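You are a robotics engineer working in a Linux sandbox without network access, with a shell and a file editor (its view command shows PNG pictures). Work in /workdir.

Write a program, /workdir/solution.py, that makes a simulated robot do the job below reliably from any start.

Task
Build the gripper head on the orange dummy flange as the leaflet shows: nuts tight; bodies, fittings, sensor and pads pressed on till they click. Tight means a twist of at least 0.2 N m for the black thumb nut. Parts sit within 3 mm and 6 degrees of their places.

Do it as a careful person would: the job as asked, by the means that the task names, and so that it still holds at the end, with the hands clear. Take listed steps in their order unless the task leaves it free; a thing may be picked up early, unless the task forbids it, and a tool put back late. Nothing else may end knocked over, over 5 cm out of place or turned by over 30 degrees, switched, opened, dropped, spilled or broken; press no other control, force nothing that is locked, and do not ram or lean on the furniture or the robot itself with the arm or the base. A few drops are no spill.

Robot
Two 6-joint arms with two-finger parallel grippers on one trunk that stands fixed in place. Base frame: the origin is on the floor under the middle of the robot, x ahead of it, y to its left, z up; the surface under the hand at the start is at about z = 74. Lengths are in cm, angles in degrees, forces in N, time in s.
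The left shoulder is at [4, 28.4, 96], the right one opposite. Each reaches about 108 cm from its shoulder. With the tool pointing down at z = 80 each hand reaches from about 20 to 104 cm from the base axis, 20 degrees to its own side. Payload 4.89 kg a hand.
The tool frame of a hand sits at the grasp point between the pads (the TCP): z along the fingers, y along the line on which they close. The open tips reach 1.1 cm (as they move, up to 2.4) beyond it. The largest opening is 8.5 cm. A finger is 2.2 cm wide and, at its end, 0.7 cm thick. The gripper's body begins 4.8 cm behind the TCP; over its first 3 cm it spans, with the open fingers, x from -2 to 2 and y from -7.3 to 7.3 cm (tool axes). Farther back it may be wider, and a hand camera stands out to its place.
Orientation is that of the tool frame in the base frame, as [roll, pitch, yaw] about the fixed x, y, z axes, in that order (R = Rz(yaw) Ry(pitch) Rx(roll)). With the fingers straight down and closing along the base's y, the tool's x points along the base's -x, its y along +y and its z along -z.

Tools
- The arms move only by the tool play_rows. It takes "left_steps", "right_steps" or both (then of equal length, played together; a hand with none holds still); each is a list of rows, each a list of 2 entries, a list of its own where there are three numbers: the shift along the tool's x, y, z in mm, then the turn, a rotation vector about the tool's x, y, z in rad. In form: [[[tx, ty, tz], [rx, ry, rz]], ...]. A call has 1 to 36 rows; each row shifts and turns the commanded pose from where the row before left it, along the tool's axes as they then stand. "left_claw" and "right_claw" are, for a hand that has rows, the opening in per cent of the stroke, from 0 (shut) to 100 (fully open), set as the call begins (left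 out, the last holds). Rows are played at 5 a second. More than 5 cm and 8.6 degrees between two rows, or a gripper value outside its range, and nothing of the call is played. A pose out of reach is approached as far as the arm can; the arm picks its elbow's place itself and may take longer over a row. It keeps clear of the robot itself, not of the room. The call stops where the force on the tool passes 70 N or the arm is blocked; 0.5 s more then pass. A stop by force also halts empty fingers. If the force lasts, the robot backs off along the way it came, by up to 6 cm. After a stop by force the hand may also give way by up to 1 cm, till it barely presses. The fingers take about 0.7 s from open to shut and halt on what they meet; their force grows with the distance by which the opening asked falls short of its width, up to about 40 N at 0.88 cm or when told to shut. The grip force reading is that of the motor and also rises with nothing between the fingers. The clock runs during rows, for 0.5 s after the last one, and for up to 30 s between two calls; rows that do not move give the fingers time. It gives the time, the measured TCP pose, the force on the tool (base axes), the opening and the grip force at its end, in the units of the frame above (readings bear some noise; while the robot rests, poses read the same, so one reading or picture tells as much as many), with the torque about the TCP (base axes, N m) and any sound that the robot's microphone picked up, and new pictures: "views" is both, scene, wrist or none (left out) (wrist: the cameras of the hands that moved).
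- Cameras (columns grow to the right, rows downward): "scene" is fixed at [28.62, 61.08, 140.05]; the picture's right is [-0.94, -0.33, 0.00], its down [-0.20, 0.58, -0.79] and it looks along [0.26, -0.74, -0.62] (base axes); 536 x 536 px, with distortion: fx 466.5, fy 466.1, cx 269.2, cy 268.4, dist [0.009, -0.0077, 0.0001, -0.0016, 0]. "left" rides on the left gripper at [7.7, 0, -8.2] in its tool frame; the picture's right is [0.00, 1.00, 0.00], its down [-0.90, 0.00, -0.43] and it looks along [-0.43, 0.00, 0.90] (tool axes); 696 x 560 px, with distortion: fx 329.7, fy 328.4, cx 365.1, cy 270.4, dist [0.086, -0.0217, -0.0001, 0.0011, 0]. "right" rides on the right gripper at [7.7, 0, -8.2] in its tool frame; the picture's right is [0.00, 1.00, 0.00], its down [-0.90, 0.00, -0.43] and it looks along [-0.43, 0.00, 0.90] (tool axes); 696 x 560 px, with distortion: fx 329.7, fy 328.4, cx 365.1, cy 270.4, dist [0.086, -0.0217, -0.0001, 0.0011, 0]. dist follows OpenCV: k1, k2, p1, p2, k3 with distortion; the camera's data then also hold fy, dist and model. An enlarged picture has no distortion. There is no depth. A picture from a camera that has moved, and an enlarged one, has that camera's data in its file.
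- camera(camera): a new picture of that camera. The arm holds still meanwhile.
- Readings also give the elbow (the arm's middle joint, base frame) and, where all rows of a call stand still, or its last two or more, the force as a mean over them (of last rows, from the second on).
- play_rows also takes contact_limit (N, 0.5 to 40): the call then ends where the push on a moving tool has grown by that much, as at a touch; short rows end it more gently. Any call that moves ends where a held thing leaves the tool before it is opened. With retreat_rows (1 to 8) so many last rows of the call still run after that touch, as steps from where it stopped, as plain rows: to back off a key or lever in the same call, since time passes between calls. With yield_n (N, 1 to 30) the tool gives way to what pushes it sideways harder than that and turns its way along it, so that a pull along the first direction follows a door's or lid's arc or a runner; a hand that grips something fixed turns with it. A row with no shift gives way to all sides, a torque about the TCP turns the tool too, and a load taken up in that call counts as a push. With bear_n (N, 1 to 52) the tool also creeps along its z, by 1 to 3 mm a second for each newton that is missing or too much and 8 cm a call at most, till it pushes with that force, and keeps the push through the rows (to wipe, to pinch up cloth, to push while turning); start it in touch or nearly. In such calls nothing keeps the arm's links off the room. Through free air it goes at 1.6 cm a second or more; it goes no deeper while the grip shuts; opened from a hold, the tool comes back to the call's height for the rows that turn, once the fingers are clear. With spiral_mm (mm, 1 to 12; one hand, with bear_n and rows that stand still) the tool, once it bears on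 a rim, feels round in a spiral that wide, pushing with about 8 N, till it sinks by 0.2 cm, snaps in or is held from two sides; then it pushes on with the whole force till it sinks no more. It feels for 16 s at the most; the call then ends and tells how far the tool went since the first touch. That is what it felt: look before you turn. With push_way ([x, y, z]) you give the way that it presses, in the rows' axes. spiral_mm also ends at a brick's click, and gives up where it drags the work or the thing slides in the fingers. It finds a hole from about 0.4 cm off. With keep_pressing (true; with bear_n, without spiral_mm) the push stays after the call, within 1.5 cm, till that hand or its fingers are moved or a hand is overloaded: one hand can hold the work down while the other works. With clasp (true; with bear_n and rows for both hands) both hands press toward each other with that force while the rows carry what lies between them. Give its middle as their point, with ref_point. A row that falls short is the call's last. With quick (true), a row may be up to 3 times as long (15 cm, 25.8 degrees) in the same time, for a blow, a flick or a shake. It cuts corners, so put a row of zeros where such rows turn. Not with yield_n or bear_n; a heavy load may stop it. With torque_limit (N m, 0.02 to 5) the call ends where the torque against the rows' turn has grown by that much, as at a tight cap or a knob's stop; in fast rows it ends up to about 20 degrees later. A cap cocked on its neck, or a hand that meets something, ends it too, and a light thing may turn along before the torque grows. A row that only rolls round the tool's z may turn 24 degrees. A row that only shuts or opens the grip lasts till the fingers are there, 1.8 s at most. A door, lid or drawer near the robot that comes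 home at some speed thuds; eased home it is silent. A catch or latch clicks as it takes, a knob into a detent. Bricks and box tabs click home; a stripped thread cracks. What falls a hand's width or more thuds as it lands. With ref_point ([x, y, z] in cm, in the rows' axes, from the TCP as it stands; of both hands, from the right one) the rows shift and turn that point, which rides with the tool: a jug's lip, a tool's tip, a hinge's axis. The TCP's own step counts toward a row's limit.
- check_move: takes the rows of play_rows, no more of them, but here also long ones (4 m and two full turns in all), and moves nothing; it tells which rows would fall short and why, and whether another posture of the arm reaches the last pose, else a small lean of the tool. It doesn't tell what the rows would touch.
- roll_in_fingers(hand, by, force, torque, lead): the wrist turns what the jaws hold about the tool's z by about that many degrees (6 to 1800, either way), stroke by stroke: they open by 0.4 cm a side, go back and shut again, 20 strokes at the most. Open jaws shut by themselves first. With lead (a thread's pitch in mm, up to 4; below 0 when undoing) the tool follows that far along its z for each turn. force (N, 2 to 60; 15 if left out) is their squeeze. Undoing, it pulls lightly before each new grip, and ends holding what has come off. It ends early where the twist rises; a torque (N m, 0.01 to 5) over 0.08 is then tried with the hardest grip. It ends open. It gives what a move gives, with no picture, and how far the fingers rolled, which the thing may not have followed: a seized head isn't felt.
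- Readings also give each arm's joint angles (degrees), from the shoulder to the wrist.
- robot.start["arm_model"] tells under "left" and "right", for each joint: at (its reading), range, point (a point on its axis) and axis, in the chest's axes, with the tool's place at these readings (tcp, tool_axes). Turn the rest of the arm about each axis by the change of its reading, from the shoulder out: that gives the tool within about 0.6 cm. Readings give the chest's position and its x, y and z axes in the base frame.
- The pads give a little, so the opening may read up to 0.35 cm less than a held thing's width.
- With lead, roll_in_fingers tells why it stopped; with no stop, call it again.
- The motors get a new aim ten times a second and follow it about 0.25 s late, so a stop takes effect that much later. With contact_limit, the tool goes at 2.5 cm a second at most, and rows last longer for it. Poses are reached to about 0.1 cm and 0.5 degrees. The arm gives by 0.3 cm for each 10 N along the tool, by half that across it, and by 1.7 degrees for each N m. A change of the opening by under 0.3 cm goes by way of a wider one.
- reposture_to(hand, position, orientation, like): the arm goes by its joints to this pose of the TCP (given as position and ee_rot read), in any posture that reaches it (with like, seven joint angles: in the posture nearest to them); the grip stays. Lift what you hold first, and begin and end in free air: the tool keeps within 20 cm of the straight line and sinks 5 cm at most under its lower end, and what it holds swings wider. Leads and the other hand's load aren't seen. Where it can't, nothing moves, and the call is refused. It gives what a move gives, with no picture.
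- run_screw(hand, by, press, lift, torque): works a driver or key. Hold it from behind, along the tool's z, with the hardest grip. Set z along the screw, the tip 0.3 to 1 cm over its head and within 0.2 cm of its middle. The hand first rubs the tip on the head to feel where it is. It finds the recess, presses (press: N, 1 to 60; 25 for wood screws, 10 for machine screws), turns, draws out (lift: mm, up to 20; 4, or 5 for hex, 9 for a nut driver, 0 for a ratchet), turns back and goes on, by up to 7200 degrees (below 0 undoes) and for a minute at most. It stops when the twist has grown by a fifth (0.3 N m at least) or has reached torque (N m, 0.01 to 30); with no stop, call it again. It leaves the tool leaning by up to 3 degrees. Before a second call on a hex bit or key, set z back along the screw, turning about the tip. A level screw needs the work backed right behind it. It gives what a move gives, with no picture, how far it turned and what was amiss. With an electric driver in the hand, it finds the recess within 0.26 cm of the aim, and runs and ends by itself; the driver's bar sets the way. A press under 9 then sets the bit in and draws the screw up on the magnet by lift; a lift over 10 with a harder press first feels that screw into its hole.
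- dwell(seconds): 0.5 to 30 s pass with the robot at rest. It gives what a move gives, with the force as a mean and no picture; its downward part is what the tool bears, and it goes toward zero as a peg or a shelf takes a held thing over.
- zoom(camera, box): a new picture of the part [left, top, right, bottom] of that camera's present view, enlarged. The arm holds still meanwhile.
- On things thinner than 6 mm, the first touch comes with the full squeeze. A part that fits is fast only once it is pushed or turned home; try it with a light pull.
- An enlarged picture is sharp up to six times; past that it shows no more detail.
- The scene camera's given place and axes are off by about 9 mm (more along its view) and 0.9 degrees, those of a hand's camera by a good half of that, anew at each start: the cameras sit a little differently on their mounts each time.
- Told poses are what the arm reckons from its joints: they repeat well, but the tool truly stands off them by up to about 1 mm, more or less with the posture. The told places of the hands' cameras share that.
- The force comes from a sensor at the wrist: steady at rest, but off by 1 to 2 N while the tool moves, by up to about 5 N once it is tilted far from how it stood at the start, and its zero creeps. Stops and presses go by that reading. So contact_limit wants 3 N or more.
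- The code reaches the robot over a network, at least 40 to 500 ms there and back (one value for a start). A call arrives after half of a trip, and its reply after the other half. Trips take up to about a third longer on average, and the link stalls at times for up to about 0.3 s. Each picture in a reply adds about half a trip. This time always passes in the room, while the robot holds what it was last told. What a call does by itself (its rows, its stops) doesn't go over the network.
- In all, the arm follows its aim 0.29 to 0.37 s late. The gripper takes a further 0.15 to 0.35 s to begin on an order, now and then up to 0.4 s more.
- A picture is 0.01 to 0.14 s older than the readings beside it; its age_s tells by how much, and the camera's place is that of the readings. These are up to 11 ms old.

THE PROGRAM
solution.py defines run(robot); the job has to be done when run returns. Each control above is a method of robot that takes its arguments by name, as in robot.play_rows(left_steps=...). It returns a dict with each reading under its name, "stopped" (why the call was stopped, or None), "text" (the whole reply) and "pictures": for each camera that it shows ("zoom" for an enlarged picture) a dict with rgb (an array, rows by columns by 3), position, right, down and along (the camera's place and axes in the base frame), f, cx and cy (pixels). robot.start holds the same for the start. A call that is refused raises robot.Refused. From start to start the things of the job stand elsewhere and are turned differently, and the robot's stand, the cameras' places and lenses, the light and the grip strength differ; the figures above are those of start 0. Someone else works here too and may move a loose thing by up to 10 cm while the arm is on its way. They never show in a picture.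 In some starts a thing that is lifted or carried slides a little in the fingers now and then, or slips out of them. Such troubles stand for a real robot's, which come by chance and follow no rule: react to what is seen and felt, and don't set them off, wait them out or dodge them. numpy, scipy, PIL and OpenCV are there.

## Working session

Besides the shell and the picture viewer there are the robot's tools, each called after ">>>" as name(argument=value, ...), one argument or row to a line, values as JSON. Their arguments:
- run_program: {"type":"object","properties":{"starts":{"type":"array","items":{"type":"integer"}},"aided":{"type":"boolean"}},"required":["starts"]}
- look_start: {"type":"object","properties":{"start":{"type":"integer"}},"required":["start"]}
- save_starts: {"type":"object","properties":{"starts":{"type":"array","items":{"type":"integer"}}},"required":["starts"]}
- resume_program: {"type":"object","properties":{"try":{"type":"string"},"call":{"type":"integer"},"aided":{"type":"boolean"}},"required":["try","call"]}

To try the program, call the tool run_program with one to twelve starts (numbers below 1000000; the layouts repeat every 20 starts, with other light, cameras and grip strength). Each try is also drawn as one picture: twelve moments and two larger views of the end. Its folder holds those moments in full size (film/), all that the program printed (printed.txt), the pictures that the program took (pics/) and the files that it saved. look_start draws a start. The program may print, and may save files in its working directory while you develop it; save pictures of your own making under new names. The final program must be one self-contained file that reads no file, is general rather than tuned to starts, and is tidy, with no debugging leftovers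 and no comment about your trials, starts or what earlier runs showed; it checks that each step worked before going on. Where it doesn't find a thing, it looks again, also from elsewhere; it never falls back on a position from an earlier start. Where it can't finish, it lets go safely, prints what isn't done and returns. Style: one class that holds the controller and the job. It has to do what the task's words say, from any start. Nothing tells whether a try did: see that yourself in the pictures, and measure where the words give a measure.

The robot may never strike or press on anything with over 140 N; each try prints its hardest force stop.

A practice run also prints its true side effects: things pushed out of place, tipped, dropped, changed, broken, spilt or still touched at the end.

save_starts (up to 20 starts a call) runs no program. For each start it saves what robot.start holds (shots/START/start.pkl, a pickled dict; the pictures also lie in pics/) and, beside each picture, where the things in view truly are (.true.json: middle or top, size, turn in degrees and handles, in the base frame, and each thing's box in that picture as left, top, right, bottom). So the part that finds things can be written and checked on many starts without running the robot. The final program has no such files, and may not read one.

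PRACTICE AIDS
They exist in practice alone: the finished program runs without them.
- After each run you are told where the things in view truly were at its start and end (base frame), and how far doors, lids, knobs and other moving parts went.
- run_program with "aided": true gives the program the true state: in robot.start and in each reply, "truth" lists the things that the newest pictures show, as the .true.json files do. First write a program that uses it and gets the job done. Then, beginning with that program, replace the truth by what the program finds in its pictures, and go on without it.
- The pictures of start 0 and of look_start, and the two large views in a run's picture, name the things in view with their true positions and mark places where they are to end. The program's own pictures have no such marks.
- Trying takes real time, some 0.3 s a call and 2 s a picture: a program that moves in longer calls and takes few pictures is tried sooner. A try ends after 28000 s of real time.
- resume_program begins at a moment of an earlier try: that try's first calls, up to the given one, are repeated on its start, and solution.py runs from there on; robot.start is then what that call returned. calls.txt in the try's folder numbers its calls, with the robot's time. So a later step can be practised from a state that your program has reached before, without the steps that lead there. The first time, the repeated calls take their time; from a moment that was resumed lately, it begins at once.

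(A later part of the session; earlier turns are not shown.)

```bash
cd /workdir; ls; wc -l src/*.py; cat x_exp.py | head -80
```

```text
all_find.sh
benches.pk
cal.pk
dev.py
dims.pk
dims.py
dims2.py
dims3.py
e1.py
e2.py
ed.py
final_020.py
held.pk
leaf.pk
lg.py
lib0.py
mk.sh
mkfinal.py
mont.py
o1.txt
o2.txt
ortho0.py
pics
runs
shots
solution.py
src
src_014
src_015
src_017
src_018
src_019
src_020
start0
t0.py
t_a.py
t_all.py
t_at.py
t_b.py
t_cal.py
t_chain.py
t_dbg.py
t_drops.py
t_end.py
t_find.py
t_flange.py
t_flip.py
t_g.py
t_held.py
t_held2.py
t_held3.py
t_host.py
t_lying.py
t_mc.py
t_mc2.py
t_pecks.py
t_pecks2.py
t_plan.py
t_refind.py
t_review.py
t_route.py
t_show.py
t_slide.py
t_spot.py
t_why.py
tri.py
unused.py
v
vn.py
x_exp.py
x_log.py
x_survey.py
   199 src/10_geometry.py
   242 src/20_models.py
   351 src/30_vision.py
   212 src/40_finder.py
    38 src/42_held.py
   145 src/45_grips.py
   350 src/50_motion.py
   171 src/60_job.py
   378 src/70_mount.py
  2086 total


DROPS = dict.fromkeys('nut body fitting sensor jaw pad'.split(), 1); UPTO = 17; CHANCE = 0.35
def provoke(job):
    rng = np.random.default_rng(int(np.sum(job.robot.start['pictures']['scene']['rgb'], dtype=np.int64))); done = Counter(); carry = job.carry
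    def dropping(goal):
        k = len(job.mounted); kind = job.load.kind
        poses = job.route(goal, job.gap())
        if done[k] < DROPS.get(kind, 0) and poses is not None:
            done[k] += 1
            if rng.random() < CHANCE:
                n = int(rng.integers(0, len(poses) + 1))
                if n: job.follow(poses[:n])
                rest = list(poses[n:n + 4]) or [poses[-1]]
                job.follow(rest, min(job.gap() + 2.5, 8.5)); job.play([STILL] * 3); job.glide(shift(z=3) @ job.tool()); job.play([STILL], 0)
                P('   PROVOKED', kind, n, len(poses), fm(apply(inverse(job.bench), job.tool()[:3, 3]), 1)); job.check_load()
        carry(goal)
    job.carry = dropping
    build = job.build
    def limited(seat, step):
        if len(job.mounted) >= UPTO: raise RuntimeError('dev abort')
        build(seat, step)
    if UPTO < 17: job.build = limited
def run(robot):
    job = GripperHeadJob(robot); instrument(job); provoke(job)
    try:
        job.run()
    except Exception:
        P(traceback.format_exc()); print(traceback.format_exc()[-300:] if 'dev abort' not in traceback.format_exc() else 'ABORT')
    print('mounted', len(job.mounted), 'clicks', job.clicks, 'calls', LOG.n, 'cpu', round(time.process_time())); dump(job)
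```

```bash
cd /workdir; diff -r src src_020 | head -300
```

```text
diff -r src/20_models.py src_020/20_models.py
95d94
< LEANS = [(turn("x", degrees), 360) for degrees in (25, 55, 125)]
diff -r src/40_finder.py src_020/40_finder.py
138,139c138,139
< def is_credible(part, table, things):
<     """Whether enough of a part is seen, and it is over the table and cuts into nothing."""
---
> def is_possible(part, table, things):
>     """Whether a part is over the table and cuts into nothing."""
141,142c141
<     return (part.sure and part.match.length > 4 * part.form.radius and outside(table.form, below)[0] < 0.1
<             and clearance(points_of(part), things) > -0.45)
---
>     return outside(table.form, below)[0] < 0.1 and clearance(points_of(part), things) > -0.35
150,151c149,150
<             top = apply(thing.pose, piece.top.mean(axis=0))[2]
<             below = on_level(spot.view, spot.pixels[::5], top + 0.7) - 1.1 * UP
---
>             top = apply(thing.pose, piece.top[0])[2]
>             below = on_level(spot.view, spot.pixels[::5], top + 0.7) - 0.75 * UP
157c156
< def candidates(spot, views, rests, level, things, propped):
---
> def candidates(spot, views, kinds, rests, level, things, propped):
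159c158
<     found = [(merit, kind, pose) for kind in rests for merit, pose in guesses(spot, level, kind, rests[kind])]
---
>     found = [(merit, kind, pose) for kind in kinds for merit, pose in guesses(spot, level, kind, RESTS[kind][rests])]
161c160
<         if merit <= (-3.5 if propped else 0):
---
>         if merit <= 0:
175,177c174
<     """The part that explains a spot best, or None.  Upright poses are tried first, then lying and leaning ones."""
<     upright, lying = ({kind: RESTS[kind][some] for kind in kinds} for some in (slice(1), slice(1, None)))
<     leaning = {kind: LEANS for kind in kinds if supports and kind in SLENDER}
---
>     """The part that explains a spot best, or None.  Lying poses are tried when no upright one is convincing."""
179,183c176,178
<     for rests, level in itertools.product((upright, lying, leaning), sorted(levels_under(spot, table, supports))):
<         if rests is leaning and best and best.match.explained > 0.8:
<             break
<         for part in candidates(spot, views, rests, level, things, bool(supports)):
<             if is_credible(part, table, things) and (not best or part.match.merit > best.match.merit):
---
>     for rests, level in itertools.product((slice(0, 1), slice(1, None)), sorted(levels_under(spot, table, supports))):
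>         for part in candidates(spot, views, kinds, rests, level, things, bool(supports)):
>             if part.sure and is_possible(part, table, things) and (not best or part.match.merit > best.match.merit):
diff -r src/50_motion.py src_020/50_motion.py
43d42
<         self.dead_ends = Counter()
196c195
<             for height, back, level in itertools.product((88, 93, 99, 106, 119), (0, 4, 12, 25), (1, 0)):
---
>             for height, back, level in itertools.product((88, 93, 99, 106, 118), (0, 4, 12, 25), (1, 0)):
214c213,215
<         """Where each arm waits while the other works: high up, so that the other can pass below it."""
---
>         """Where each arm waits while the other works: away from the flange and from what is too near for itself."""
>         mat = ground_grid(self.bench, (-22, 0, -38, 36), 3, 0).reshape(-1, 3)
>         posts = apply(self.bench, [[0, side * POST, 0] for side in BOTH])
216,217c217,222
<             tools = np.array([tool_pose([x, side * y, 124]) for y in (40, 33, 26, 20) for x in (50, 43, 36)])
<             self.rests[hand] = tools[np.argmax(np.minimum(self.room(hand, tools, STROKE, self.things()), 2.9))]
---
>             places = [*itertools.product((108, 116, 124), (32, 26, 20), (36, 42)), (112, 40, 56)]
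>             tools = np.array([tool_pose([x, side * y, z]) for z, y, x in places])
>             needed = np.vstack([posts, mat[np.linalg.norm((mat - self.arms[hand].base)[:, :2], axis=1) < 27]])
>             apart = np.linalg.norm(tools[:, None, :2, 3] - needed[:, :2], axis=2).min(axis=1)
>             room = np.minimum(self.room(hand, tools, STROKE, self.things()), 2.5)
>             self.rests[hand] = tools[np.argmax(room + 0.1 * (apart > 16))]
diff -r src/60_job.py src_020/60_job.py
42c42
<             table.costs = grips.costs + take.costs + 4 * (hand != self.hand) + 30 * self.dead_ends[hand]
---
>             table.costs = grips.costs + take.costs + 4 * (hand != self.hand)
127,134c127,136
<         for other in self.loose:
<             plan = other.kind != seat.kind and self.gets_hemmed_in(other) and self.detour(other)
<             if plan:
<                 return plan
<         plan = cheapest(self.plan(part, seat) for part in parts)
<         if not plan or plan.cost > 100:
<             plan = cheapest([plan, *map(self.detour, parts)])
<         return plan or next(filter(None, map(self.clear_round, parts)), None)
---
>         others = [part for part in self.loose if part.kind != seat.kind]
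>         plan = None
>         for other in others:
>             if not plan and self.gets_hemmed_in(other):
>                 plan = self.detour(other)
>         plan = plan or cheapest(self.plan(part, seat) for part in parts)
>         plan = plan or cheapest(self.detour(part) for part in parts)
>         for part in parts:
>             plan = plan or self.clear_round(part)
>         return plan
diff -r src/70_mount.py src_020/70_mount.py
9d8
<             self.dead_ends[hand] += 1
70d68
<             self.dead_ends[self.hand] += 1
329d326
<         self.dead_ends.clear()
```

```bash
cd /workdir; cat mk.sh mkfinal.py; sh mk.sh; python -c "import ast;ast.parse(open('solution.py').read())"; wc -l solution.py; cat lg.py
```

```text
cat src/*.py x_log.py x_exp.py > solution.py; python -m pyflakes solution.py 2>/dev/null; python -c "import ast;ast.parse(open('solution.py').read())"
import glob,re,sys
s=''.join(open(f).read() for f in sorted(glob.glob('/workdir/src/*.py')))
out=[l for l in s.split('\n') if not (re.match(r'\s*(NOTE|DEBUG|PLAN|P)\(',l) or l.endswith('#dev') or re.match(r'\s*self\.goal = ',l))]
s='\n'.join(out).rstrip('\n')+'\n\n\ndef run(robot):\n    GripperHeadJob(robot).run()\n'
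open(sys.argv[1] if len(sys.argv)>1 else '/workdir/solution.py','w').write(s)
2174 solution.py
import sys,re,glob
d=glob.glob('/workdir/runs/'+sys.argv[1].replace('_','_start'))[0]; a,b=int(sys.argv[2]),int(sys.argv[3]); n=0
for l in open(d+'/log.txt'):
    m=re.match(r'(?:== )?(\d+) ',l); n=int(m[1]) if m else n
    if a<=n<=b and not re.match(r'\d+ \d+s \w  step=\d+ claw=100',l): print(l.rstrip()[:170])
```

>>> run_program(
  starts=[120,142,153,159],
  aided=true,
)

```text
start 120: the program ran to its end; ended at 1748 s after 683 calls; force stops 0; side effects: none; picture: runs/023_start120/film.png
truly, at the start (base frame, cm): brown adapter plate middle [62.3, 13.3, 74.6], turned -90.0 degrees; gripper beam middle [43.6, -7.2, 75.3], turned 70.0 degrees; steel jaw middle [49.9, -42.2, 76.5], turned -103.0 degrees; steel jaw middle [42.7, -31.4, 76.5], turned -115.0 degrees; steel jaw middle [54.8, -18.3, 76.5], turned -74.0 degrees; steel jaw middle [47.7, -30.4, 76.5], turned 169.0 degrees; black thumb nut middle [39.7, 19.2, 74.9], turned 64.0 degrees; black gripper body middle [49.6, 17.4, 75.7], turned -6.0 degrees; blue air fitting middle [84.5, -43.5, 75.9], turned -142.0 degrees; orange finger pad middle [69.3, -9.0, 75.3], turned 48.0 degrees; orange finger pad middle [52.1, -24.6, 75.3], turned 15.0 degrees; black thumb nut middle [55.1, 3.6, 74.9], turned 54.0 degrees; black gripper body middle [77.7, 14.6, 75.5], turned -171.0 degrees; blue air fitting middle [77.5, -40.2, 75.9], turned 85.0 degrees; orange finger pad middle [46.8, -49.3, 75.3], turned 66.0 degrees; orange finger pad middle [70.7, -40.4, 75.3], turned 41.0 degrees
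truly, at the end (base frame, cm): brown adapter plate middle [62.0, -12.0, 79.2], turned -90.0 degrees; gripper beam middle [62.1, -12.0, 80.7], turned 90.0 degrees; steel jaw middle [60.4, -24.1, 84.9], turned -91.0 degrees; steel jaw middle [63.7, 0.2, 84.9], turned -90.0 degrees; steel jaw middle [60.5, 0.3, 84.9], turned -91.0 degrees; steel jaw middle [63.6, -24.2, 84.9], turned -90.0 degrees; black thumb nut middle [62.0, -9.2, 81.7], turned -36.0 degrees; black gripper body middle [62.0, -24.2, 82.5], turned -90.0 degrees; blue air fitting middle [62.1, -4.6, 81.9], turned -45.0 degrees; orange finger pad middle [63.7, 0.2, 86.5], turned 90.0 degrees; orange finger pad middle [60.4, -24.1, 86.5], turned 89.0 degrees; black thumb nut middle [62.0, -14.8, 81.7], turned 37.0 degrees; black gripper body middle [62.1, 0.2, 82.5], turned -90.0 degrees; blue air fitting middle [62.0, -19.4, 81.9], turned 119.0 degrees; orange finger pad middle [60.5, 0.3, 86.5], turned 90.0 degrees; orange finger pad middle [63.6, -24.2, 86.5], turned 90.0 degrees
mounted 17 clicks 9 calls 683 cpu 316

start 142: the program ran to its end; ended at 180 s after 65 calls; force stops 0; side effects: none; picture: runs/023_start142/film.png
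truly, at the start (base frame, cm): brown adapter plate middle [68.2, 10.2, 74.4], turned 169.0 degrees; gripper beam middle [27.1, -5.8, 75.3], turned -94.0 degrees; steel jaw middle [35.1, -21.5, 76.5], turned 171.0 degrees; steel jaw middle [55.2, -43.7, 76.5], turned 17.0 degrees; steel jaw middle [42.3, -50.7, 76.5], turned -87.0 degrees; steel jaw middle [54.7, -32.7, 76.5], turned 44.0 degrees; black thumb nut middle [40.5, -13.2, 74.9], turned 46.0 degrees; black gripper body middle [58.2, 12.1, 75.7], turned -132.0 degrees; blue air fitting middle [26.3, -30.7, 76.1], turned -147.0 degrees; orange finger pad middle [53.8, -50.4, 75.3], turned 47.0 degrees; orange finger pad middle [32.9, -25.8, 75.3], turned -83.0 degrees; black thumb nut middle [54.8, -7.2, 74.9], turned -127.0 degrees; black gripper body middle [35.3, 2.2, 75.7], turned -45.0 degrees; blue air fitting middle [33.2, -11.6, 76.1], turned -171.0 degrees; orange finger pad middle [29.6, -36.4, 75.3], turned 161.0 degrees; orange finger pad middle [38.0, -27.4, 75.3], turned -13.0 degrees
truly, at the end (base frame, cm): brown adapter plate middle [74.4, 6.7, 74.4], turned 171.0 degrees; gripper beam middle [27.1, -5.8, 75.3], turned -94.0 degrees; steel jaw middle [35.1, -21.5, 76.5], turned 171.0 degrees; steel jaw middle [55.2, -43.7, 76.5], turned 17.0 degrees; steel jaw middle [42.3, -50.7, 76.5], turned -87.0 degrees; steel jaw middle [54.7, -32.7, 76.5], turned 44.0 degrees; black thumb nut middle [40.5, -13.2, 74.9], turned 46.0 degrees; black gripper body middle [58.2, 12.1, 75.7], turned -132.0 degrees; blue air fitting middle [26.3, -30.7, 76.1], turned -147.0 degrees; orange finger pad middle [53.8, -50.4, 75.3], turned 47.0 degrees; orange finger pad middle [32.9, -25.8, 75.3], turned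 -83.0 degrees; black thumb nut middle [54.8, -7.2, 74.9], turned -127.0 degrees; black gripper body middle [35.3, 2.2, 75.7], turned -45.0 degrees; blue air fitting middle [33.2, -11.6, 76.1], turned -171.0 degrees; orange finger pad middle [29.6, -36.4, 75.3], turned 161.0 degrees; orange finger pad middle [38.0, -27.4, 75.3], turned -13.0 degrees
49 plate the fingers did not close on the part
56 plate the part cannot be reached
63 plate the part cannot be reached
ABORT
mounted 0 clicks 0 calls 65 cpu 52

start 153: the program ran to its end; ended at 1222 s after 473 calls; force stops 0; side effects: none; picture: runs/023_start153/film.png
truly, at the start (base frame, cm): brown adapter plate middle [49.2, 27.1, 74.6], turned -18.0 degrees; gripper beam middle [53.6, -10.8, 75.3], turned -90.0 degrees; steel jaw middle [66.4, -32.3, 76.5], turned -136.0 degrees; steel jaw middle [59.4, -5.5, 76.5], turned -67.0 degrees; steel jaw middle [48.0, -26.1, 76.5], turned 102.0 degrees; steel jaw middle [64.2, -49.7, 76.5], turned 44.0 degrees; black thumb nut middle [65.8, 16.0, 74.9], turned 164.0 degrees; black gripper body middle [46.8, -5.3, 75.7], turned -73.0 degrees; blue air fitting middle [49.4, -39.0, 76.1], turned 5.0 degrees; orange finger pad middle [55.2, -50.7, 75.3], turned -41.0 degrees; orange finger pad middle [54.2, -35.1, 75.3], turned 162.0 degrees; black thumb nut middle [72.9, -7.8, 74.9], turned -20.0 degrees; black gripper body middle [54.7, 15.2, 75.7], turned -31.0 degrees; blue air fitting middle [56.6, -43.5, 75.0], turned -90.0 degrees; orange finger pad middle [61.1, -15.8, 75.3], turned 10.0 degrees; orange finger pad middle [45.7, -15.8, 75.3], turned 97.0 degrees
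truly, at the end (base frame, cm): brown adapter plate middle [67.0, -11.9, 79.2], turned -90.0 degrees; gripper beam middle [67.0, -12.0, 80.7], turned -90.0 degrees; steel jaw middle [65.4, -24.2, 84.9], turned -90.0 degrees; steel jaw middle [65.9, -17.7, 75.8], turned -39.0 degrees; steel jaw middle [68.7, -24.2, 84.9], turned 90.0 degrees; steel jaw middle [68.5, 0.2, 84.9], turned 91.0 degrees; black thumb nut middle [67.0, -14.8, 81.7], turned 126.0 degrees; black gripper body middle [66.9, 0.2, 82.5], turned -89.0 degrees; blue air fitting middle [67.0, -19.4, 81.9], turned 73.0 degrees; orange finger pad middle [55.2, -50.7, 75.3], turned -41.0 degrees; orange finger pad middle [54.2, -35.1, 75.3], turned 162.0 degrees; black thumb nut middle [67.0, -9.2, 81.7], turned -36.0 degrees; black gripper body middle [67.0, -24.2, 82.5], turned -90.0 degrees; blue air fitting middle [66.9, -4.6, 81.9], turned 111.0 degrees; orange finger pad middle [61.7, -15.6, 75.3], turned -3.0 degrees; orange finger pad middle [45.7, -15.8, 75.3], turned 97.0 degrees
134 nut the fingers did not close on the part
239 body the part is not where it was
464 jaw the part cannot be reached
471 jaw the part cannot be reached
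ABORT
mounted 12 clicks 5 calls 473 cpu 263

start 159: the program ran to its end; ended at 2941 s after 1042 calls; force stops 0; side effects: none; picture: runs/023_start159/film.png
truly, at the start (base frame, cm): brown adapter plate middle [45.1, 14.5, 74.6], turned 48.0 degrees; gripper beam middle [41.5, -11.7, 75.3], turned 68.0 degrees; steel jaw middle [68.8, -29.6, 76.5], turned -89.0 degrees; steel jaw middle [49.2, -51.9, 76.5], turned -29.0 degrees; steel jaw middle [41.7, -35.2, 76.5], turned 73.0 degrees; steel jaw middle [49.2, -33.9, 76.5], turned -168.0 degrees; black thumb nut middle [69.4, -11.6, 74.9], turned -14.0 degrees; black gripper body middle [64.9, 3.8, 75.7], turned -71.0 degrees; blue air fitting middle [41.8, -43.1, 76.1], turned -160.0 degrees; orange finger pad middle [51.9, -19.6, 75.3], turned 127.0 degrees; orange finger pad middle [51.8, -13.0, 75.3], turned 143.0 degrees; black thumb nut middle [52.6, -5.1, 74.9], turned -76.0 degrees; black gripper body middle [60.4, 15.5, 75.7], turned 158.0 degrees; blue air fitting middle [54.2, -33.8, 76.1], turned -136.0 degrees; orange finger pad middle [79.2, -48.5, 75.1], turned -18.0 degrees; orange finger pad middle [42.2, -50.1, 75.3], turned 154.0 degrees
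truly, at the end (base frame, cm): brown adapter plate middle [62.0, -17.0, 79.2], turned -92.0 degrees; gripper beam middle [62.0, -17.0, 80.7], turned 90.0 degrees; steel jaw middle [63.7, -29.2, 84.9], turned -90.0 degrees; steel jaw middle [60.5, -29.2, 84.9], turned -89.0 degrees; steel jaw middle [60.5, -4.8, 84.9], turned 91.0 degrees; steel jaw middle [63.6, -4.7, 84.9], turned -89.0 degrees; black thumb nut middle [62.0, -19.8, 81.7], turned -32.0 degrees; black gripper body middle [62.1, -29.2, 82.5], turned -90.0 degrees; blue air fitting middle [62.0, -9.6, 81.9], turned -75.0 degrees; orange finger pad middle [64.0, -27.8, 76.3], turned 157.0 degrees; orange finger pad middle [60.5, -29.2, 86.5], turned 91.0 degrees; black thumb nut middle [62.0, -14.2, 81.7], turned 9.0 degrees; black gripper body middle [62.0, -4.8, 82.5], turned 91.0 degrees; blue air fitting middle [62.1, -24.4, 81.9], turned -75.0 degrees; orange finger pad middle [63.6, -4.7, 86.5], turned 91.0 degrees; orange finger pad middle [63.7, -29.2, 86.5], turned -90.0 degrees
968 pad no such part is found
1039 pad no such part is found
ABORT
mounted 16 clicks 8 calls 1042 cpu 748
```

```bash
cd /workdir; cat x_log.py; python lg.py 023_142 0 70
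```

```text
import pickle, time, traceback, io
LOG = Record(file=None, job=None, n=0, notes=[], views=[], truth={}, bad=[])
def P(*a):
    print(*a, file=LOG.file, flush=True)
    if a and a[0] == '!!':
        k = len(LOG.job.mounted)
        if 'slipped' not in str(a[1]): print(LOG.n, LOG.kind, a[1]); LOG.bad.append(k)
        if 'no such' in str(a[1]) or 'cannot be reached' in str(a[1]): LOG.bad += [k, k]
        if LOG.bad.count(k) > 5: save_state(); raise RuntimeError('dev abort')
def DEBUG(*a): pass
def fm(v, n=2): return '[' + ' '.join(f'{x:.{n}f}' for x in v) + ']'
def NOTE(tag, view, part, ref):
    if part is not None:
        T = view.tool; c = part.form.middle
        d = T[:3, :3].T @ (apply(part.pose, c) - apply(ref.pose, c)); r = np.degrees(T[:3, :3].T @ untwist(part.pose @ inverse(ref.pose))[3:])
        w = f'at {fm(middle_of(part),1)} lean {lean(part.pose):.0f}' if part is ref else f'd {fm(d)} r {fm(r,1)}'
        P(f'    * {tag} {part.kind} v{view.number} {w} e {part.match.edges:.2f} x {part.match.explained:.2f} c {part.match.colours:.2f} L {part.match.length:.0f}')
    LOG.notes.append((tag, view.number, part and part.kind, part and part.pose, LOG.n))
NAMED = dict(FORMS, FLANGE=FLANGE, LEAFLET=LEAFLET, PLAIN_BEAM=PLAIN_BEAM)
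class Saver(pickle.Pickler):
    def persistent_id(self, o): return next((k for k, f in NAMED.items() if f is o), None) if type(o) is Record else None
class Loader(pickle.Unpickler):
    def persistent_load(self, k): return NAMED[k]
def save_state():
    job = LOG.job
    Saver(open(f'state{LOG.n}.pk', 'wb')).dump({k: getattr(job, k) for k in 'corrections rests seats bench flanges leaflet loose mounted hand load clicks'.split()})
def PLAN(seat, pl):
    LOG.kind = seat.kind; save_state(); LOG.plans = getattr(LOG, 'plans', []) + [len(LOG.job.mounted)]
    if LOG.plans.count(LOG.plans[-1]) > 11: raise RuntimeError('dev abort')
    P('==', LOG.n, seat.kind, pl and f'{pl.part.kind} lean {lean(pl.part.pose):.0f} {pl.hand} cost {pl.cost:.0f} w {pl.width} slopes {180 - lean(pl.take):.0f},{180 - lean(pl.put):.0f} from {fm(middle_of(pl.part),1)}' + (' DETOUR' if pl.goal is not seat else ''))
def instrument(job):
    LOG.file = open('log.txt', 'w'); LOG.job = job; job.goal = None; LOG.kind = ''
    call, hv, rec = job.call, job.hand_view, job.recover
    def logged(name, **k):
        LOG.n += 1
        try: r = call(name, **k)
        except Exception as e: P(LOG.n, name, 'RAISED', e); raise
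        heard = ' '.join(l for l in (r.get('text') or '').split('\n') if l.startswith('heard'))
        if name in ('camera', 'zoom'):
            t = r.get('truth'); LOG.truth = t['things'] if isinstance(t, dict) else t
            if heard: P(LOG.n, name, heard)
            return r
        h = job.hand; T = job.measured()
        opts = ' '.join(f'{a.replace(h+"_","")[:4]}={len(b) if a.endswith("steps") else round(b,2) if isinstance(b,float) else b}' for a, b in k.items() if a not in ('hand', 'push_way', 'ref_point'))
        where = fm(T[:3, 3], 1) if job.goal is None else 'off' + fm(T[:3, 3] - job.goal[:3, 3])
        P(f'{LOG.n} {r["time_s"]:.0f}s {h[0]} {"" if name=="play_rows" else name} {opts} {where} F{fm(r[h+"_wrist_force"],1)} g{r[h+"_finger_gap"]:.2f}' + (f' T{r[h+"_ft_torque"][2]}' if 'torque_limit' in k else ''), 'STOP ' + re.sub(r' \(.*? hand\)|stopped in |; the commanded.*| on the tool changed.*| grew by the.*', '', r['stopped'])[:70] if r['stopped'] else '', heard)
        return r
    def hand_view(hand, picture):
        v = hv(hand, picture); v.number = len(LOG.views); p = dict(picture); p['rgb'] = cv2.imencode('.png', picture['rgb'])[1]
        LOG.views.append(dict(hand=hand, pic=p, gap=job.gap(hand), tag='', tool=job.tool(hand), call=LOG.n, truth=LOG.truth)); return v
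    def recover(*a):
        save_state(); return rec(*a)
    job.call, job.hand_view, job.recover = logged, hand_view, recover
def dump(job):
    pickle.dump(LOG.views, open('log.pk', 'wb'))
    pickle.dump(dict(notes=LOG.notes, corr=job.corrections, flanges=job.flanges, bench=job.bench, leaflet=job.leaflet and job.leaflet.pose), open('notes.pk', 'wb'))
1 6s l  step=16 [50.1 40.0 124.0] F[0.2 0.1 0.3] g8.52
24 49s r  step=11 [50.0 -39.9 124.0] F[0.0 -0.1 0.6] g8.52
    * found beam v21 at [27.1 -5.9 75.3] lean 0 e 0.97 x 1.00 c 1.00 L 238
    * found plate v21 at [68.2 10.2 74.4] lean 0 e 0.95 x 0.95 c 0.92 L 85
    * found body v21 at [58.3 12.1 75.7] lean 3 e 0.91 x 0.96 c 1.00 L 143
    * found body v21 at [35.3 2.2 75.7] lean 0 e 0.90 x 0.94 c 1.00 L 230
    * found jaw v21 at [55.2 -43.7 76.5] lean 0 e 0.73 x 0.96 c 1.00 L 61
    * found pad v21 at [38.0 -27.4 75.3] lean 0 e 0.85 x 0.97 c 0.99 L 56
    * found pad v21 at [32.9 -25.8 75.3] lean 0 e 0.89 x 0.97 c 0.98 L 41
    * found pad v21 at [29.6 -36.4 75.3] lean 0 e 0.90 x 0.98 c 0.99 L 24
    * found jaw v21 at [35.1 -21.6 76.5] lean 0 e 0.72 x 0.99 c 1.00 L 68
    * found nut v21 at [54.8 -7.3 74.9] lean 0 e 0.85 x 0.97 c 1.00 L 42
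    * found fitting v21 at [26.4 -30.7 76.1] lean 0 e 0.81 x 0.99 c 0.83 L 33
    * found pad v21 at [53.8 -50.4 75.3] lean 0 e 0.89 x 0.95 c 0.99 L 29
    * found nut v21 at [40.5 -13.2 74.9] lean 0 e 0.80 x 0.99 c 1.00 L 72
    * found jaw v21 at [54.7 -32.7 76.5] lean 0 e 0.70 x 0.97 c 1.00 L 64
    * found fitting v21 at [33.3 -11.6 76.1] lean 0 e 0.77 x 1.00 c 0.80 L 43
    * found sensor v21 at [55.9 -26.8 77.3] lean 0 e 0.80 x 0.94 c 0.99 L 52
    * found jaw v21 at [42.3 -50.8 76.5] lean 0 e 0.68 x 0.97 c 1.00 L 36
== 42 plate plate lean 0 right cost 21 w 4.8 slopes 0,0 from [68.2 10.2 74.4]
43 110s l  step=14 [50.2 39.9 124.2] F[-0.3 0.4 -0.5] g8.52
44 115s r  step=23 claw=77.65 [68.1 10.2 83.8] F[-1.4 0.7 0.7] g6.65
    * take plate v22 d [0.01 -0.03 0.12] r [0.0 0.4 0.0] e 0.94 x 0.96 c 0.83 L 34
46 117s r  step=1 [68.2 10.2 83.7] F[-0.6 0.5 0.7] g6.65
47 121s r  cont=5 step=16 [68.2 10.1 76.2] F[-0.3 0.2 0.0] g6.60
48 123s r  step=1 claw=0.0 [68.2 10.1 76.3] F[-1.5 -1.2 5.3] g0.00
49 126s r  step=1 claw=77.65 [68.2 10.1 76.3] F[-0.1 0.3 0.6] g6.55
!! the fingers did not close on the part
50 131s r  cont=20 step=10 [68.2 10.1 85.2] F[-0.6 -0.1 -0.3] g6.55
    * found plate v25 at [74.4 6.6 74.4] lean 0 e 0.96 x 0.99 c 0.84 L 106
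== 56 plate None
!! the part cannot be reached
57 152s r  cont=20 step=5 [66.5 15.7 99.3] F[0.8 1.5 0.0] g8.52
== 63 plate None
!! the part cannot be reached
Traceback (most recent call last):
  File "solution.py", line 2040, in build
    step(seat)
    ~~~~^^^^^^
  File "solution.py", line 2031, in advance
    raise Setback("the part cannot be reached" if parts else "no such part is found")
<run_path>.Setback: the part cannot be reached

During handling of the above exception, another exception occurred:

Traceback (most recent call last):
  File "solution.py", line 2171, in run
    job.run()
    ~~~~~~~^^
  File "solution.py", line 2076, in run
    self.build(seat, self.advance)
    ~~~~~~~~~~^^^^^^^^^^^^^^^^^^^^
  File "solution.py", line 2043, in build
    P("!!", setback)
    ~^^^^^^^^^^^^^^^
  File "solution.py", line 2097, in P
    if LOG.bad.count(k) > 5: save_state(); raise RuntimeError('dev abort')
                                           ^^^^^^^^^^^^^^^^^^^^^^^^^^^^^^^
RuntimeError: dev abort
```

View /workdir/runs/023_start142/film.png

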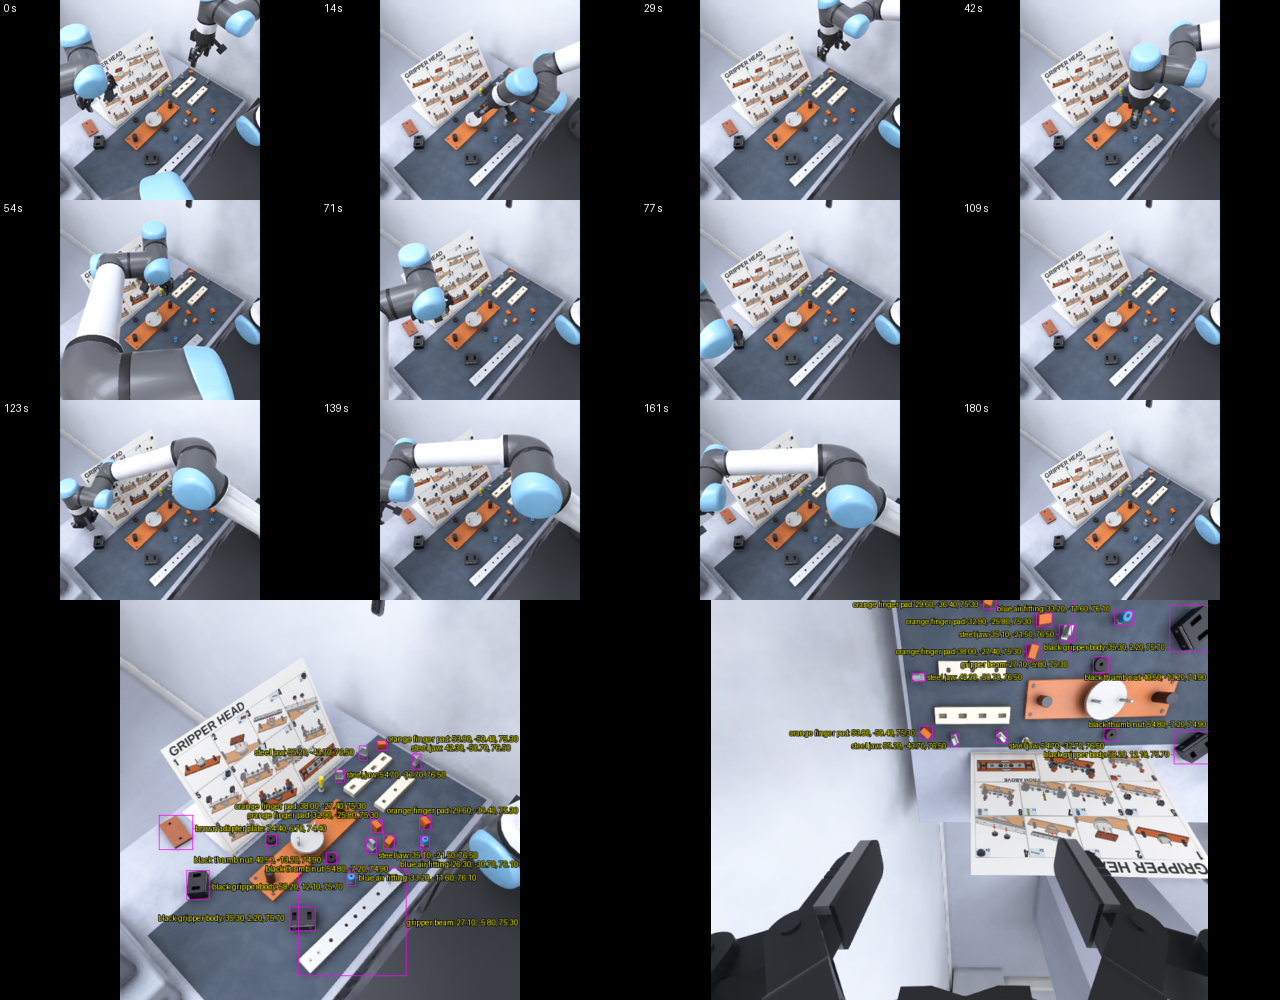

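```bash
cd /workdir; cat src/45_grips.py src/60_job.py
```

```text
# ------------------------------------------------------------------------------------ grips and seats

ROUND = ("nut", "fitting", "sensor")
SLENDER = ("fitting", "sensor", "jaw")
CLICKING = ("body", "fitting", "sensor", "pad")
FLAT = ("plate", "beam")
PUSH = 4.0
MAKESHIFT = 70  # a grip that costs this much will do to lay a part aside, but not to put it on

# For each kind: its widths across y and x where it is held, the heights at which it may be held (best first),
# and how far the finger tips go past that place.
HOLDS = {
    "plate": ((4.8,), (0.4,), 0.25),
    "beam": ((3.62,), (0.7,), 0.45),
    "nut": ((2.56,), (0.96,), 0.6),
    "body": ((5.38, 3.97), (1.7, 2.4), 1.1),
    "fitting": ((1.58,), (2.95,), 1.15),
    "sensor": ((1.3,), (4.2, 5.2, 3.2, 2.1), 1.6),
    "jaw": ((0.8, 1.6), (3.4, 4.0), 1.3),
    "pad": ((1.5, 2.3), (1.1, 1.8), 0.75),
}


def holds_of(kind):
    """The places at which a kind of part can be held, as frames in it, with their widths and what speaks against each.

    A part that lies badly may also be held end to end or, if it is flat, off its middle or by an edge."""
    form, (widths, heights, _) = FORMS[kind], HOLDS[kind]
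    holds = [(shift(z=height) @ turn("z", 90 * quarter), width, 8 * rank + 3 * (kind == "jaw") * quarter)
             for quarter, width in enumerate(widths) for rank, height in enumerate(heights)]
    if kind not in FLAT:
        return holds + [(shift(*form.middle) @ turn("x", 90), 2 * form.middle[2], 25)]
    for side in BOTH:
        holds += [(shift(side * share * form.radius, 0, heights[0]), widths[0], MAKESHIFT + 60 * share)
                  for share in (0.25, 0.45)]
        holds.append((shift(0, side * (widths[0] / 2 - 1), heights[0]) @ turn("x", 90), 2 * heights[0], MAKESHIFT))
    return holds


def grip_table(rows):
    """Grips as columns: the tool's pose in the part's frame and the width when it holds the part, the same two
    as it comes in, and the cost."""
    return Record(**dict(zip(("tools", "widths", "approaches", "spans", "costs"), map(np.array, zip(*rows)))))


@functools.lru_cache(maxsize=None)
def grips_of(kind):
    """The ways to hold a kind of part with the finger pads flat on it."""
    depth, rows = HOLDS[kind][2], []
    for frame, width, cost in holds_of(kind):
        fingers = hand_balls(width + 0.16)
        for tilt, short, aside in itertools.product(range(-180, 180, 15), (0, 0.3, 0.6, 0.9, 1.15, 1.4),
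                                                    (0, -0.55, 0.55, -0.85, 0.85)):
            if depth - short > 0.1:
                tool = frame @ TOOL_DOWN @ turn("y", tilt) @ shift(aside, 0, depth - short - tip_reach(width))
                balls = carried(tool[None], fingers)[0]
                if (outside(FORMS[kind], balls[:, :3]) > balls[:, 3]).all():
                    rows.append((tool, width, tool, width, cost + 12 * short + 26 * aside ** 2))
    return grip_table(rows)


@functools.lru_cache(maxsize=None)
def askew_grips(kind):
    """Makeshift grips for which the hand comes in askew, so that the fingers have to span more than the width."""
    rows = []
    for (frame, width, cost), tilt, roll, yaw, deeper in itertools.product(
            holds_of(kind), range(-180, 180, 15), range(-30, 31, 10), (0, -20, 20), (-0.6, -0.3, 0, 0.5, 1)):
        square = frame @ TOOL_DOWN @ turn("y", tilt) @ shift(z=HOLDS[kind][2])
        tips = square @ turn("x", roll) @ turn("z", yaw) @ shift(z=deeper)
        x, y, z = apply(inverse(tips), FORMS[kind].cloud).T
        met, held, far = (y[(np.abs(x) < half) & (z < depth)] for half, depth in ((1.2, 0.05), (1.2, -0.35), (4, -4.5)))
        if (roll or yaw) and len(held) and not len(far) and max(np.ptp(met) - 0.3, 0.85 * width) < np.ptp(held) < 7:
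            span = np.ceil(4 * np.ptp(met)) / 4
            rows.append((square @ shift(z=deeper - tip_reach(width)), width,
                         tips @ shift(0, (met.min() + met.max()) / 2, -tip_reach(span)), span,
                         MAKESHIFT + cost % MAKESHIFT + abs(roll) + abs(yaw) + 30 * (1 - deeper)))
    return grip_table(rows)


def some_of(table, chosen):
    return Record(**{name: values[chosen] for name, values in vars(table).items()})


def joined(tables):
    return Record(**{name: np.concatenate([getattr(table, name) for table in tables]) for name in vars(tables[0])})


def grips_under(kind, cost):
    return some_of(grips_of(kind), grips_of(kind).costs < cost)


def alike(kind, pose):
    """The poses in which a part fills the same room as in this one."""
    if kind in ROUND and is_lying(pose):
        pose = pose @ turn("z", np.degrees(np.arctan2(pose[2, 1], pose[2, 0])))
    step = 15 if kind in ROUND and not is_lying(pose) else 180
    return np.array([pose @ turn("z", yaw) for yaw in range(0, 360, step)])


def leaflet_seats():
    """The parts' places in the bench frame, in the leaflet's order, with what each sits on and how deep."""
    def seat(kind, host, depth, x, y, z):
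        return Record(kind=kind, form=FORMS[kind], host=host, depth=depth, place=shift(x, y, z) @ turn("z", 90))

    flange = Record(kind="flange", form=FLANGE, place=np.eye(4))
    plate = seat("plate", flange, STUD_TOP - DISC_TOP, 0, 0, DISC_TOP)
    beam = seat("beam", flange, STUD_TOP - PLATE_TOP, 0, 0, PLATE_TOP)
    beam.form = PLAIN_BEAM
    nuts = [seat("nut", flange, STUD_TOP - BEAM_TOP, 0, side * STUD, BEAM_TOP) for side in BOTH]
    bodies = [seat("body", beam, 0.91, 0, side * POST, BEAM_TOP) for side in BOTH]
    fittings = [seat("fitting", beam, 1.0, 0, side * PORT, BEAM_TOP - 1) for side in BOTH]
    sensor = seat("sensor", beam, 1.0, 0, 0, BEAM_TOP - 1)
    jaws = [seat("jaw", body, 1.41, *(body.place[:3, 3] + [side * SLOT, 0, 1.57]))
            for body in bodies for side in (1, -1)]
    pads = [seat("pad", jaw, 1.8, *(jaw.place[:3, 3] + 2.8 * UP)) for jaw in jaws]
    return [plate, beam, *nuts, *bodies, *fittings, sensor, *jaws, *pads]


def cheapest(plans):
    return min((plan for plan in plans if plan and np.isfinite(plan.cost)), key=lambda plan: plan.cost, default=None)


def nearest_alike(kind, pose, near):
    """Of the poses in which a part fills the same room, the one that is turned least from another."""
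    yaw = heading(inverse(pose) @ near)
    return pose @ turn("z", yaw if kind in ROUND else 180 * round(yaw / 180))


def pushes(part):
    """Ways to push a part along with the finger tips: where they meet it, their direction, and where it ends."""
    points = apply(part.pose, part.form.cloud) - middle_of(part)
    gyration = np.mean(points[:, :2] ** 2) * 1.5
    for yaw, aside in itertools.product(range(0, 360, 30), (0, -0.7, 0.7) if part.form.radius > 3 else (0,)):
        way, across = turn("z", yaw)[:3, :2].T
        met = points[np.abs(points @ across - aside * (points @ across).max()) < 0.5]
        point = middle_of(part) + way * (met @ way).min() + across * aside * (points @ across).max()
        moved = Record(kind=part.kind, form=part.form, pose=part.pose)
        for _ in range(20):
            middle = middle_of(moved)
            swing = np.cross(UP, apply(moved.pose @ inverse(part.pose), point) - middle)
            step = np.linalg.solve(np.eye(3) + np.outer(swing, swing) / gyration, way * PUSH / 20)
            moved.pose = twist([*(middle + step), 0, 0, swing @ step / gyration]) @ shift(*-middle) @ moved.pose
        yield Record(point=point, way=way, moved=moved)

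    # ---- choosing a grip

    def rate(self, hand, poses, offsets, widths, things, slacks=(0.4, 0.2), away=raised):
        """For each tool pose in a part's frame, the best of the part's poses: the tool pose, opening and cost.

        The fingers, opened by one of the slacks, must be free to move away."""
        tools = (poses[:, None] @ offsets).reshape(-1, 4, 4)
        widths = np.tile(widths, len(poses))
        slopes = np.degrees(np.arccos(np.clip(-tools[:, 2, 2], -1, 1)))
        posture = postures(self.arms[hand], tools)
        costs, openings = np.full(len(tools), np.inf), np.zeros(len(tools))
        for width in set(widths):
            index = np.flatnonzero(posture.reached & (widths == width) & (slopes < 63) & (abs(tools[:, 2, 1]) < 0.72))
            index = index[self.room(hand, tools[index], width, things) > 0.08] if len(index) else index
            for rank, slack in enumerate(slacks):
                if len(index):
                    path = np.concatenate([away(tools[index], length) for length in (0.6, 1.7, 3.2, 5, APPROACH)])
                    room = self.room(hand, path, width + 2 * slack, things).reshape(5, -1).min(axis=0)
                    opened = carried(tools[index], hand_balls(width + 2 * slack))
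                    room = np.minimum(room, clearance(opened, things) + 0.1)
                    cost = 7 * rank + 40 * np.maximum(0.65 - room, 0) + 120 * np.maximum(0.3 - room, 0)
                    cost[room < 0.12] = np.inf
                    better = index[cost < costs[index]]
                    costs[index], openings[better] = np.minimum(costs[index], cost), width + 2 * slack
                    index = index[cost > 7 * (rank + 1)]
        costs += 0.4 * slopes + 6 * (posture.spin / 150) ** 2 + 0.5 * np.maximum(np.abs(posture.bend - 87) - 55, 0)
        costs += 60 * np.repeat(poses[:, 2, 3] - poses[0, 2, 3], len(offsets))
        for failed in self.failed_grips:
            costs += 40 * (np.abs(tools - failed) * [3, 3, 3, 1] < 1).all(axis=(1, 2))
        best = costs.reshape(len(poses), -1).argmin(axis=0) * len(offsets) + np.arange(len(offsets))
        return Record(tools=tools[best], openings=openings[best], costs=costs[best])

    def ways_to_take(self, part, grips, things):
        """The grips by which either hand can take a part up from among the things, the best first."""
        tables = []
        for hand in self.flanges:
            take = self.rate(hand, alike(part.kind, part.pose), grips.approaches, grips.spans, things,
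                             (0.9, 0.5, 0.25), drawn_back)
            table = Record(**vars(grips), takes=take.tools, openings=take.openings)
            table.hands = np.full(len(take.tools), hand)
            table.costs = grips.costs + take.costs + 4 * (hand != self.hand) + 30 * self.dead_ends[hand]
            tables.append(table)
        ways = joined(tables)
        return some_of(ways, np.argsort(ways.costs)[:np.isfinite(ways.costs).sum()])

    def taking_cost(self, part, things):
        """How much speaks against the best way to take a part up from among the things."""
        return min(self.ways_to_take(part, grips_under(part.kind, 20), things).costs, default=np.inf)

    def plan_with(self, ways, part, goal):
        """Of the ways to take a part, the best one by which it can be put down in the goal's pose, or None."""
        things = self.things(part, *self.mounted) + [self.as_drawn(seat) for seat in self.mounted]
        drops = (0,) if goal.host or part.kind in SLENDER and not is_lying(goal.pose) else (0, 0.25, 0.6, 1.1)
        pose = self.as_drawn(goal).pose if goal.host else goal.pose
        poses = np.concatenate([shift(z=drop) @ alike(part.kind, pose) for drop in drops])
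        best = None
        for first, hand in itertools.product(range(0, len(ways.costs), 60), self.flanges):
            some = some_of(ways, first + np.flatnonzero(ways.hands[first:first + 60] == hand))
            if len(some.costs) and (not best or best.cost > some.costs[0] + 8):
                put = self.rate(hand, poses, some.tools, some.widths, things)
                costs = some.costs + 1.5 * put.costs
                k = costs.argmin()
                best = cheapest([best, Record(
                    part=part, goal=goal, hand=hand, cost=costs[k], grip=inverse(some.tools[k]), width=some.widths[k],
                    approach=some.approaches[k], span=some.spans[k], take=some.takes[k], opening=some.openings[k],
                    put=put.tools[k], release=put.openings[k])])
        return best

    def plan(self, part, seat, *left_out):
        """The best way to bring a part to a seat, or None."""
        for limit in (11, 22, MAKESHIFT):
            ways = self.ways_to_take(part, grips_under(part.kind, limit), self.things(part, *left_out))
            plan = self.plan_with(ways, part, seat)
            if plan and plan.cost < limit + 16:
                break
        return plan

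    def free_places(self, part):
        """Ways in which a part could rest on the mat with room round it, the handiest place first."""
        grid = ground_grid(self.bench, (-21, 8, -32, 33), 2, 0).reshape(-1, 3)
        things = self.things(part)
        room = clearance(np.c_[grid + 0.5 * UP, np.zeros(len(grid))][:, None], things, 7)
        costs = 0.1 * np.linalg.norm(grid[:, :2] - [56, self.bench[1, 3] / 2], axis=1) - room
        while np.isfinite(costs.min()):
            place = grid[costs.argmin()]
            costs[np.linalg.norm(grid - place, axis=1) < 7] = np.inf
            for rotation, period in RESTS[part.kind]:
                for yaw in range(0, period if period > 90 else 1, 45):
                    pose = resting(part.form, turn("z", yaw + heading(self.bench)) @ rotation, place)
                    goal = Record(kind=part.kind, form=part.form, pose=pose, depth=0.0, host=None)
                    if clearance(points_of(goal), things) > 1:
                        yield goal

    def detour(self, part):
        """The best way to bring a part to a place on the mat from which it is easier to put on."""
        seat, things = next(seat for seat in self.open_seats() if seat.kind == part.kind), self.things(part)
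        ways, plans = self.ways_to_take(part, grips_of(part.kind), things), []
        if min(ways.costs, default=np.inf) > 60 or part.kind == "beam" and lean(part.pose) > 100:
            more = self.ways_to_take(part, askew_grips(part.kind), things)
            bests = [some_of(more, np.flatnonzero(more.widths == width)[:30]) for width in set(more.widths)]
            ways = joined([ways, *bests])
        for place in itertools.islice(self.free_places(part), 60 if len(ways.costs) else 0):
            is_new = distance(place.pose, part.pose) > 5 or lean(inverse(place.pose) @ part.pose) > 40
            plan = self.plan_with(ways, part, place) if is_new else None
            if plan and (not plans or plan.cost < cheapest(plans).cost):
                onward = self.plan(place, seat, part)
                plan.cost += onward.cost if onward else 300 + 3 * lean(place.pose)
                plans.append(plan)
                if cheapest(plans).cost < ways.costs[0] + 45 + 10 * len(plans):
                    break
        return cheapest(plans)

    def gets_hemmed_in(self, part):
        """Whether a part would be hard to take once the parts before it are mounted, and is easier to take now."""
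        last = max(k for k, seat in enumerate(self.seats) if seat.kind == part.kind)
        coming = self.seats[len(self.mounted):last]
        if not any(np.linalg.norm((middle_of(part) - middle_of(seat))[:2]) < 9 for seat in coming):
            return False
        later = self.taking_cost(part, self.things(part) + coming)
        return later > 40 and later > self.taking_cost(part, self.things(part)) + 15

    def choose(self, seat):
        """What to do next for a seat: take a part straight there, or first to a better place, or clear its way."""
        parts = [part for part in self.loose if part.kind == seat.kind]
        parts = [part for part in parts if middle_of(part)[2] > MAT_LEVEL + DISC_TOP] or parts
        for other in self.loose:
            plan = other.kind != seat.kind and self.gets_hemmed_in(other) and self.detour(other)
            if plan:
                return plan
        plan = cheapest(self.plan(part, seat) for part in parts)
        if not plan or plan.cost > 100:
            plan = cheapest([plan, *map(self.detour, parts)])
        return plan or next(filter(None, map(self.clear_round, parts)), None)

    def clear_round(self, part):
        """The best way to lay aside a neighbour that keeps the fingers from a part, or None."""
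        near = [other for other in self.loose if other is not part and clearance(points_of(other), [part], 9) < 5]
        if self.taking_cost(part, self.things(part, *near)) + 15 >= self.taking_cost(part, self.things(part)):
            return None
        near.sort(key=lambda other: (self.taking_cost(part, self.things(part, other)), distance(other.pose, part.pose)))
        return next(filter(None, map(self.detour, near)), None)

    def plan_push(self, part, push):
        """The best way to hold the shut fingers for a push, or None.  The cost tells where it gets the part."""
        things, plans = self.things(part), []
        from_edge = -outside(TABLE_TOP, apply(inverse(self.bench), [middle_of(push.moved)]) * [1, 1, 0] - 4 * UP)[0]
        points = points_of(push.moved) + [0, 0, 0.1, 0]
        if from_edge < 3 or clearance(points, self.things(*self.loose) + self.on_bench(TABLE_TOP)) < -0.05:
            return None
        tilts = [(0, 0)] + [slope * turn("z", yaw)[:2, 0] for slope in (15, 28, 40) for yaw in range(0, 360, 20)]
        turns = np.array([tool_pose([0, 0, 0], yaw, tilt) for yaw in range(-90, 270, 45) for tilt in tilts])
        turns = drawn_back(turns, tip_reach(0))
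        heights = points_of(part)[:, 2]
        turns[:, 2, 3] += heights.min() - carried(turns, hand_balls(0))[:, :, 2].min(axis=1)
        for hand, back, over in itertools.product(self.flanges, (1.8, 2.8), (0.2, 1.05)[:1 + (np.ptp(heights) > 1.3)]):
            stops = [shift(*(push.point + along * push.way)[:2], over) for along in (-back, PUSH / 2 - 1, PUSH - 1)]
            tools = turns[postures(self.arms[hand], stops[0] @ turns).reached]
            for stop, length in ((0, 0), (1, 0), (2, 0), (0, 3), (0, APPROACH), (2, 3), (2, APPROACH)):
                if len(tools):
                    placed = drawn_back(stops[stop] @ tools, length)
                    tools = tools[self.room(hand, placed, 0, things + [part] * (stop == 0)) > 0.15]
            plans += [Record(part=part, hand=hand, start=stops[0] @ tool, end=stops[-1] @ tool,
                             cost=0.4 * (180 - lean(tool)) - back + 10 * over) for tool in tools]
        plan = cheapest(plans)
        if plan:
            handy = apply(self.bench, [-12, 0, 0])
            before, after = (np.linalg.norm(middle_of(one) - handy) for one in (part, push.moved))
            plan.cost += min(self.taking_cost(push.moved, things), 150 if after < max(before, 25) else np.inf)
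            plan.cost += 5 * after + 100 * (clearance(points, things) < -0.05)
        return plan
```

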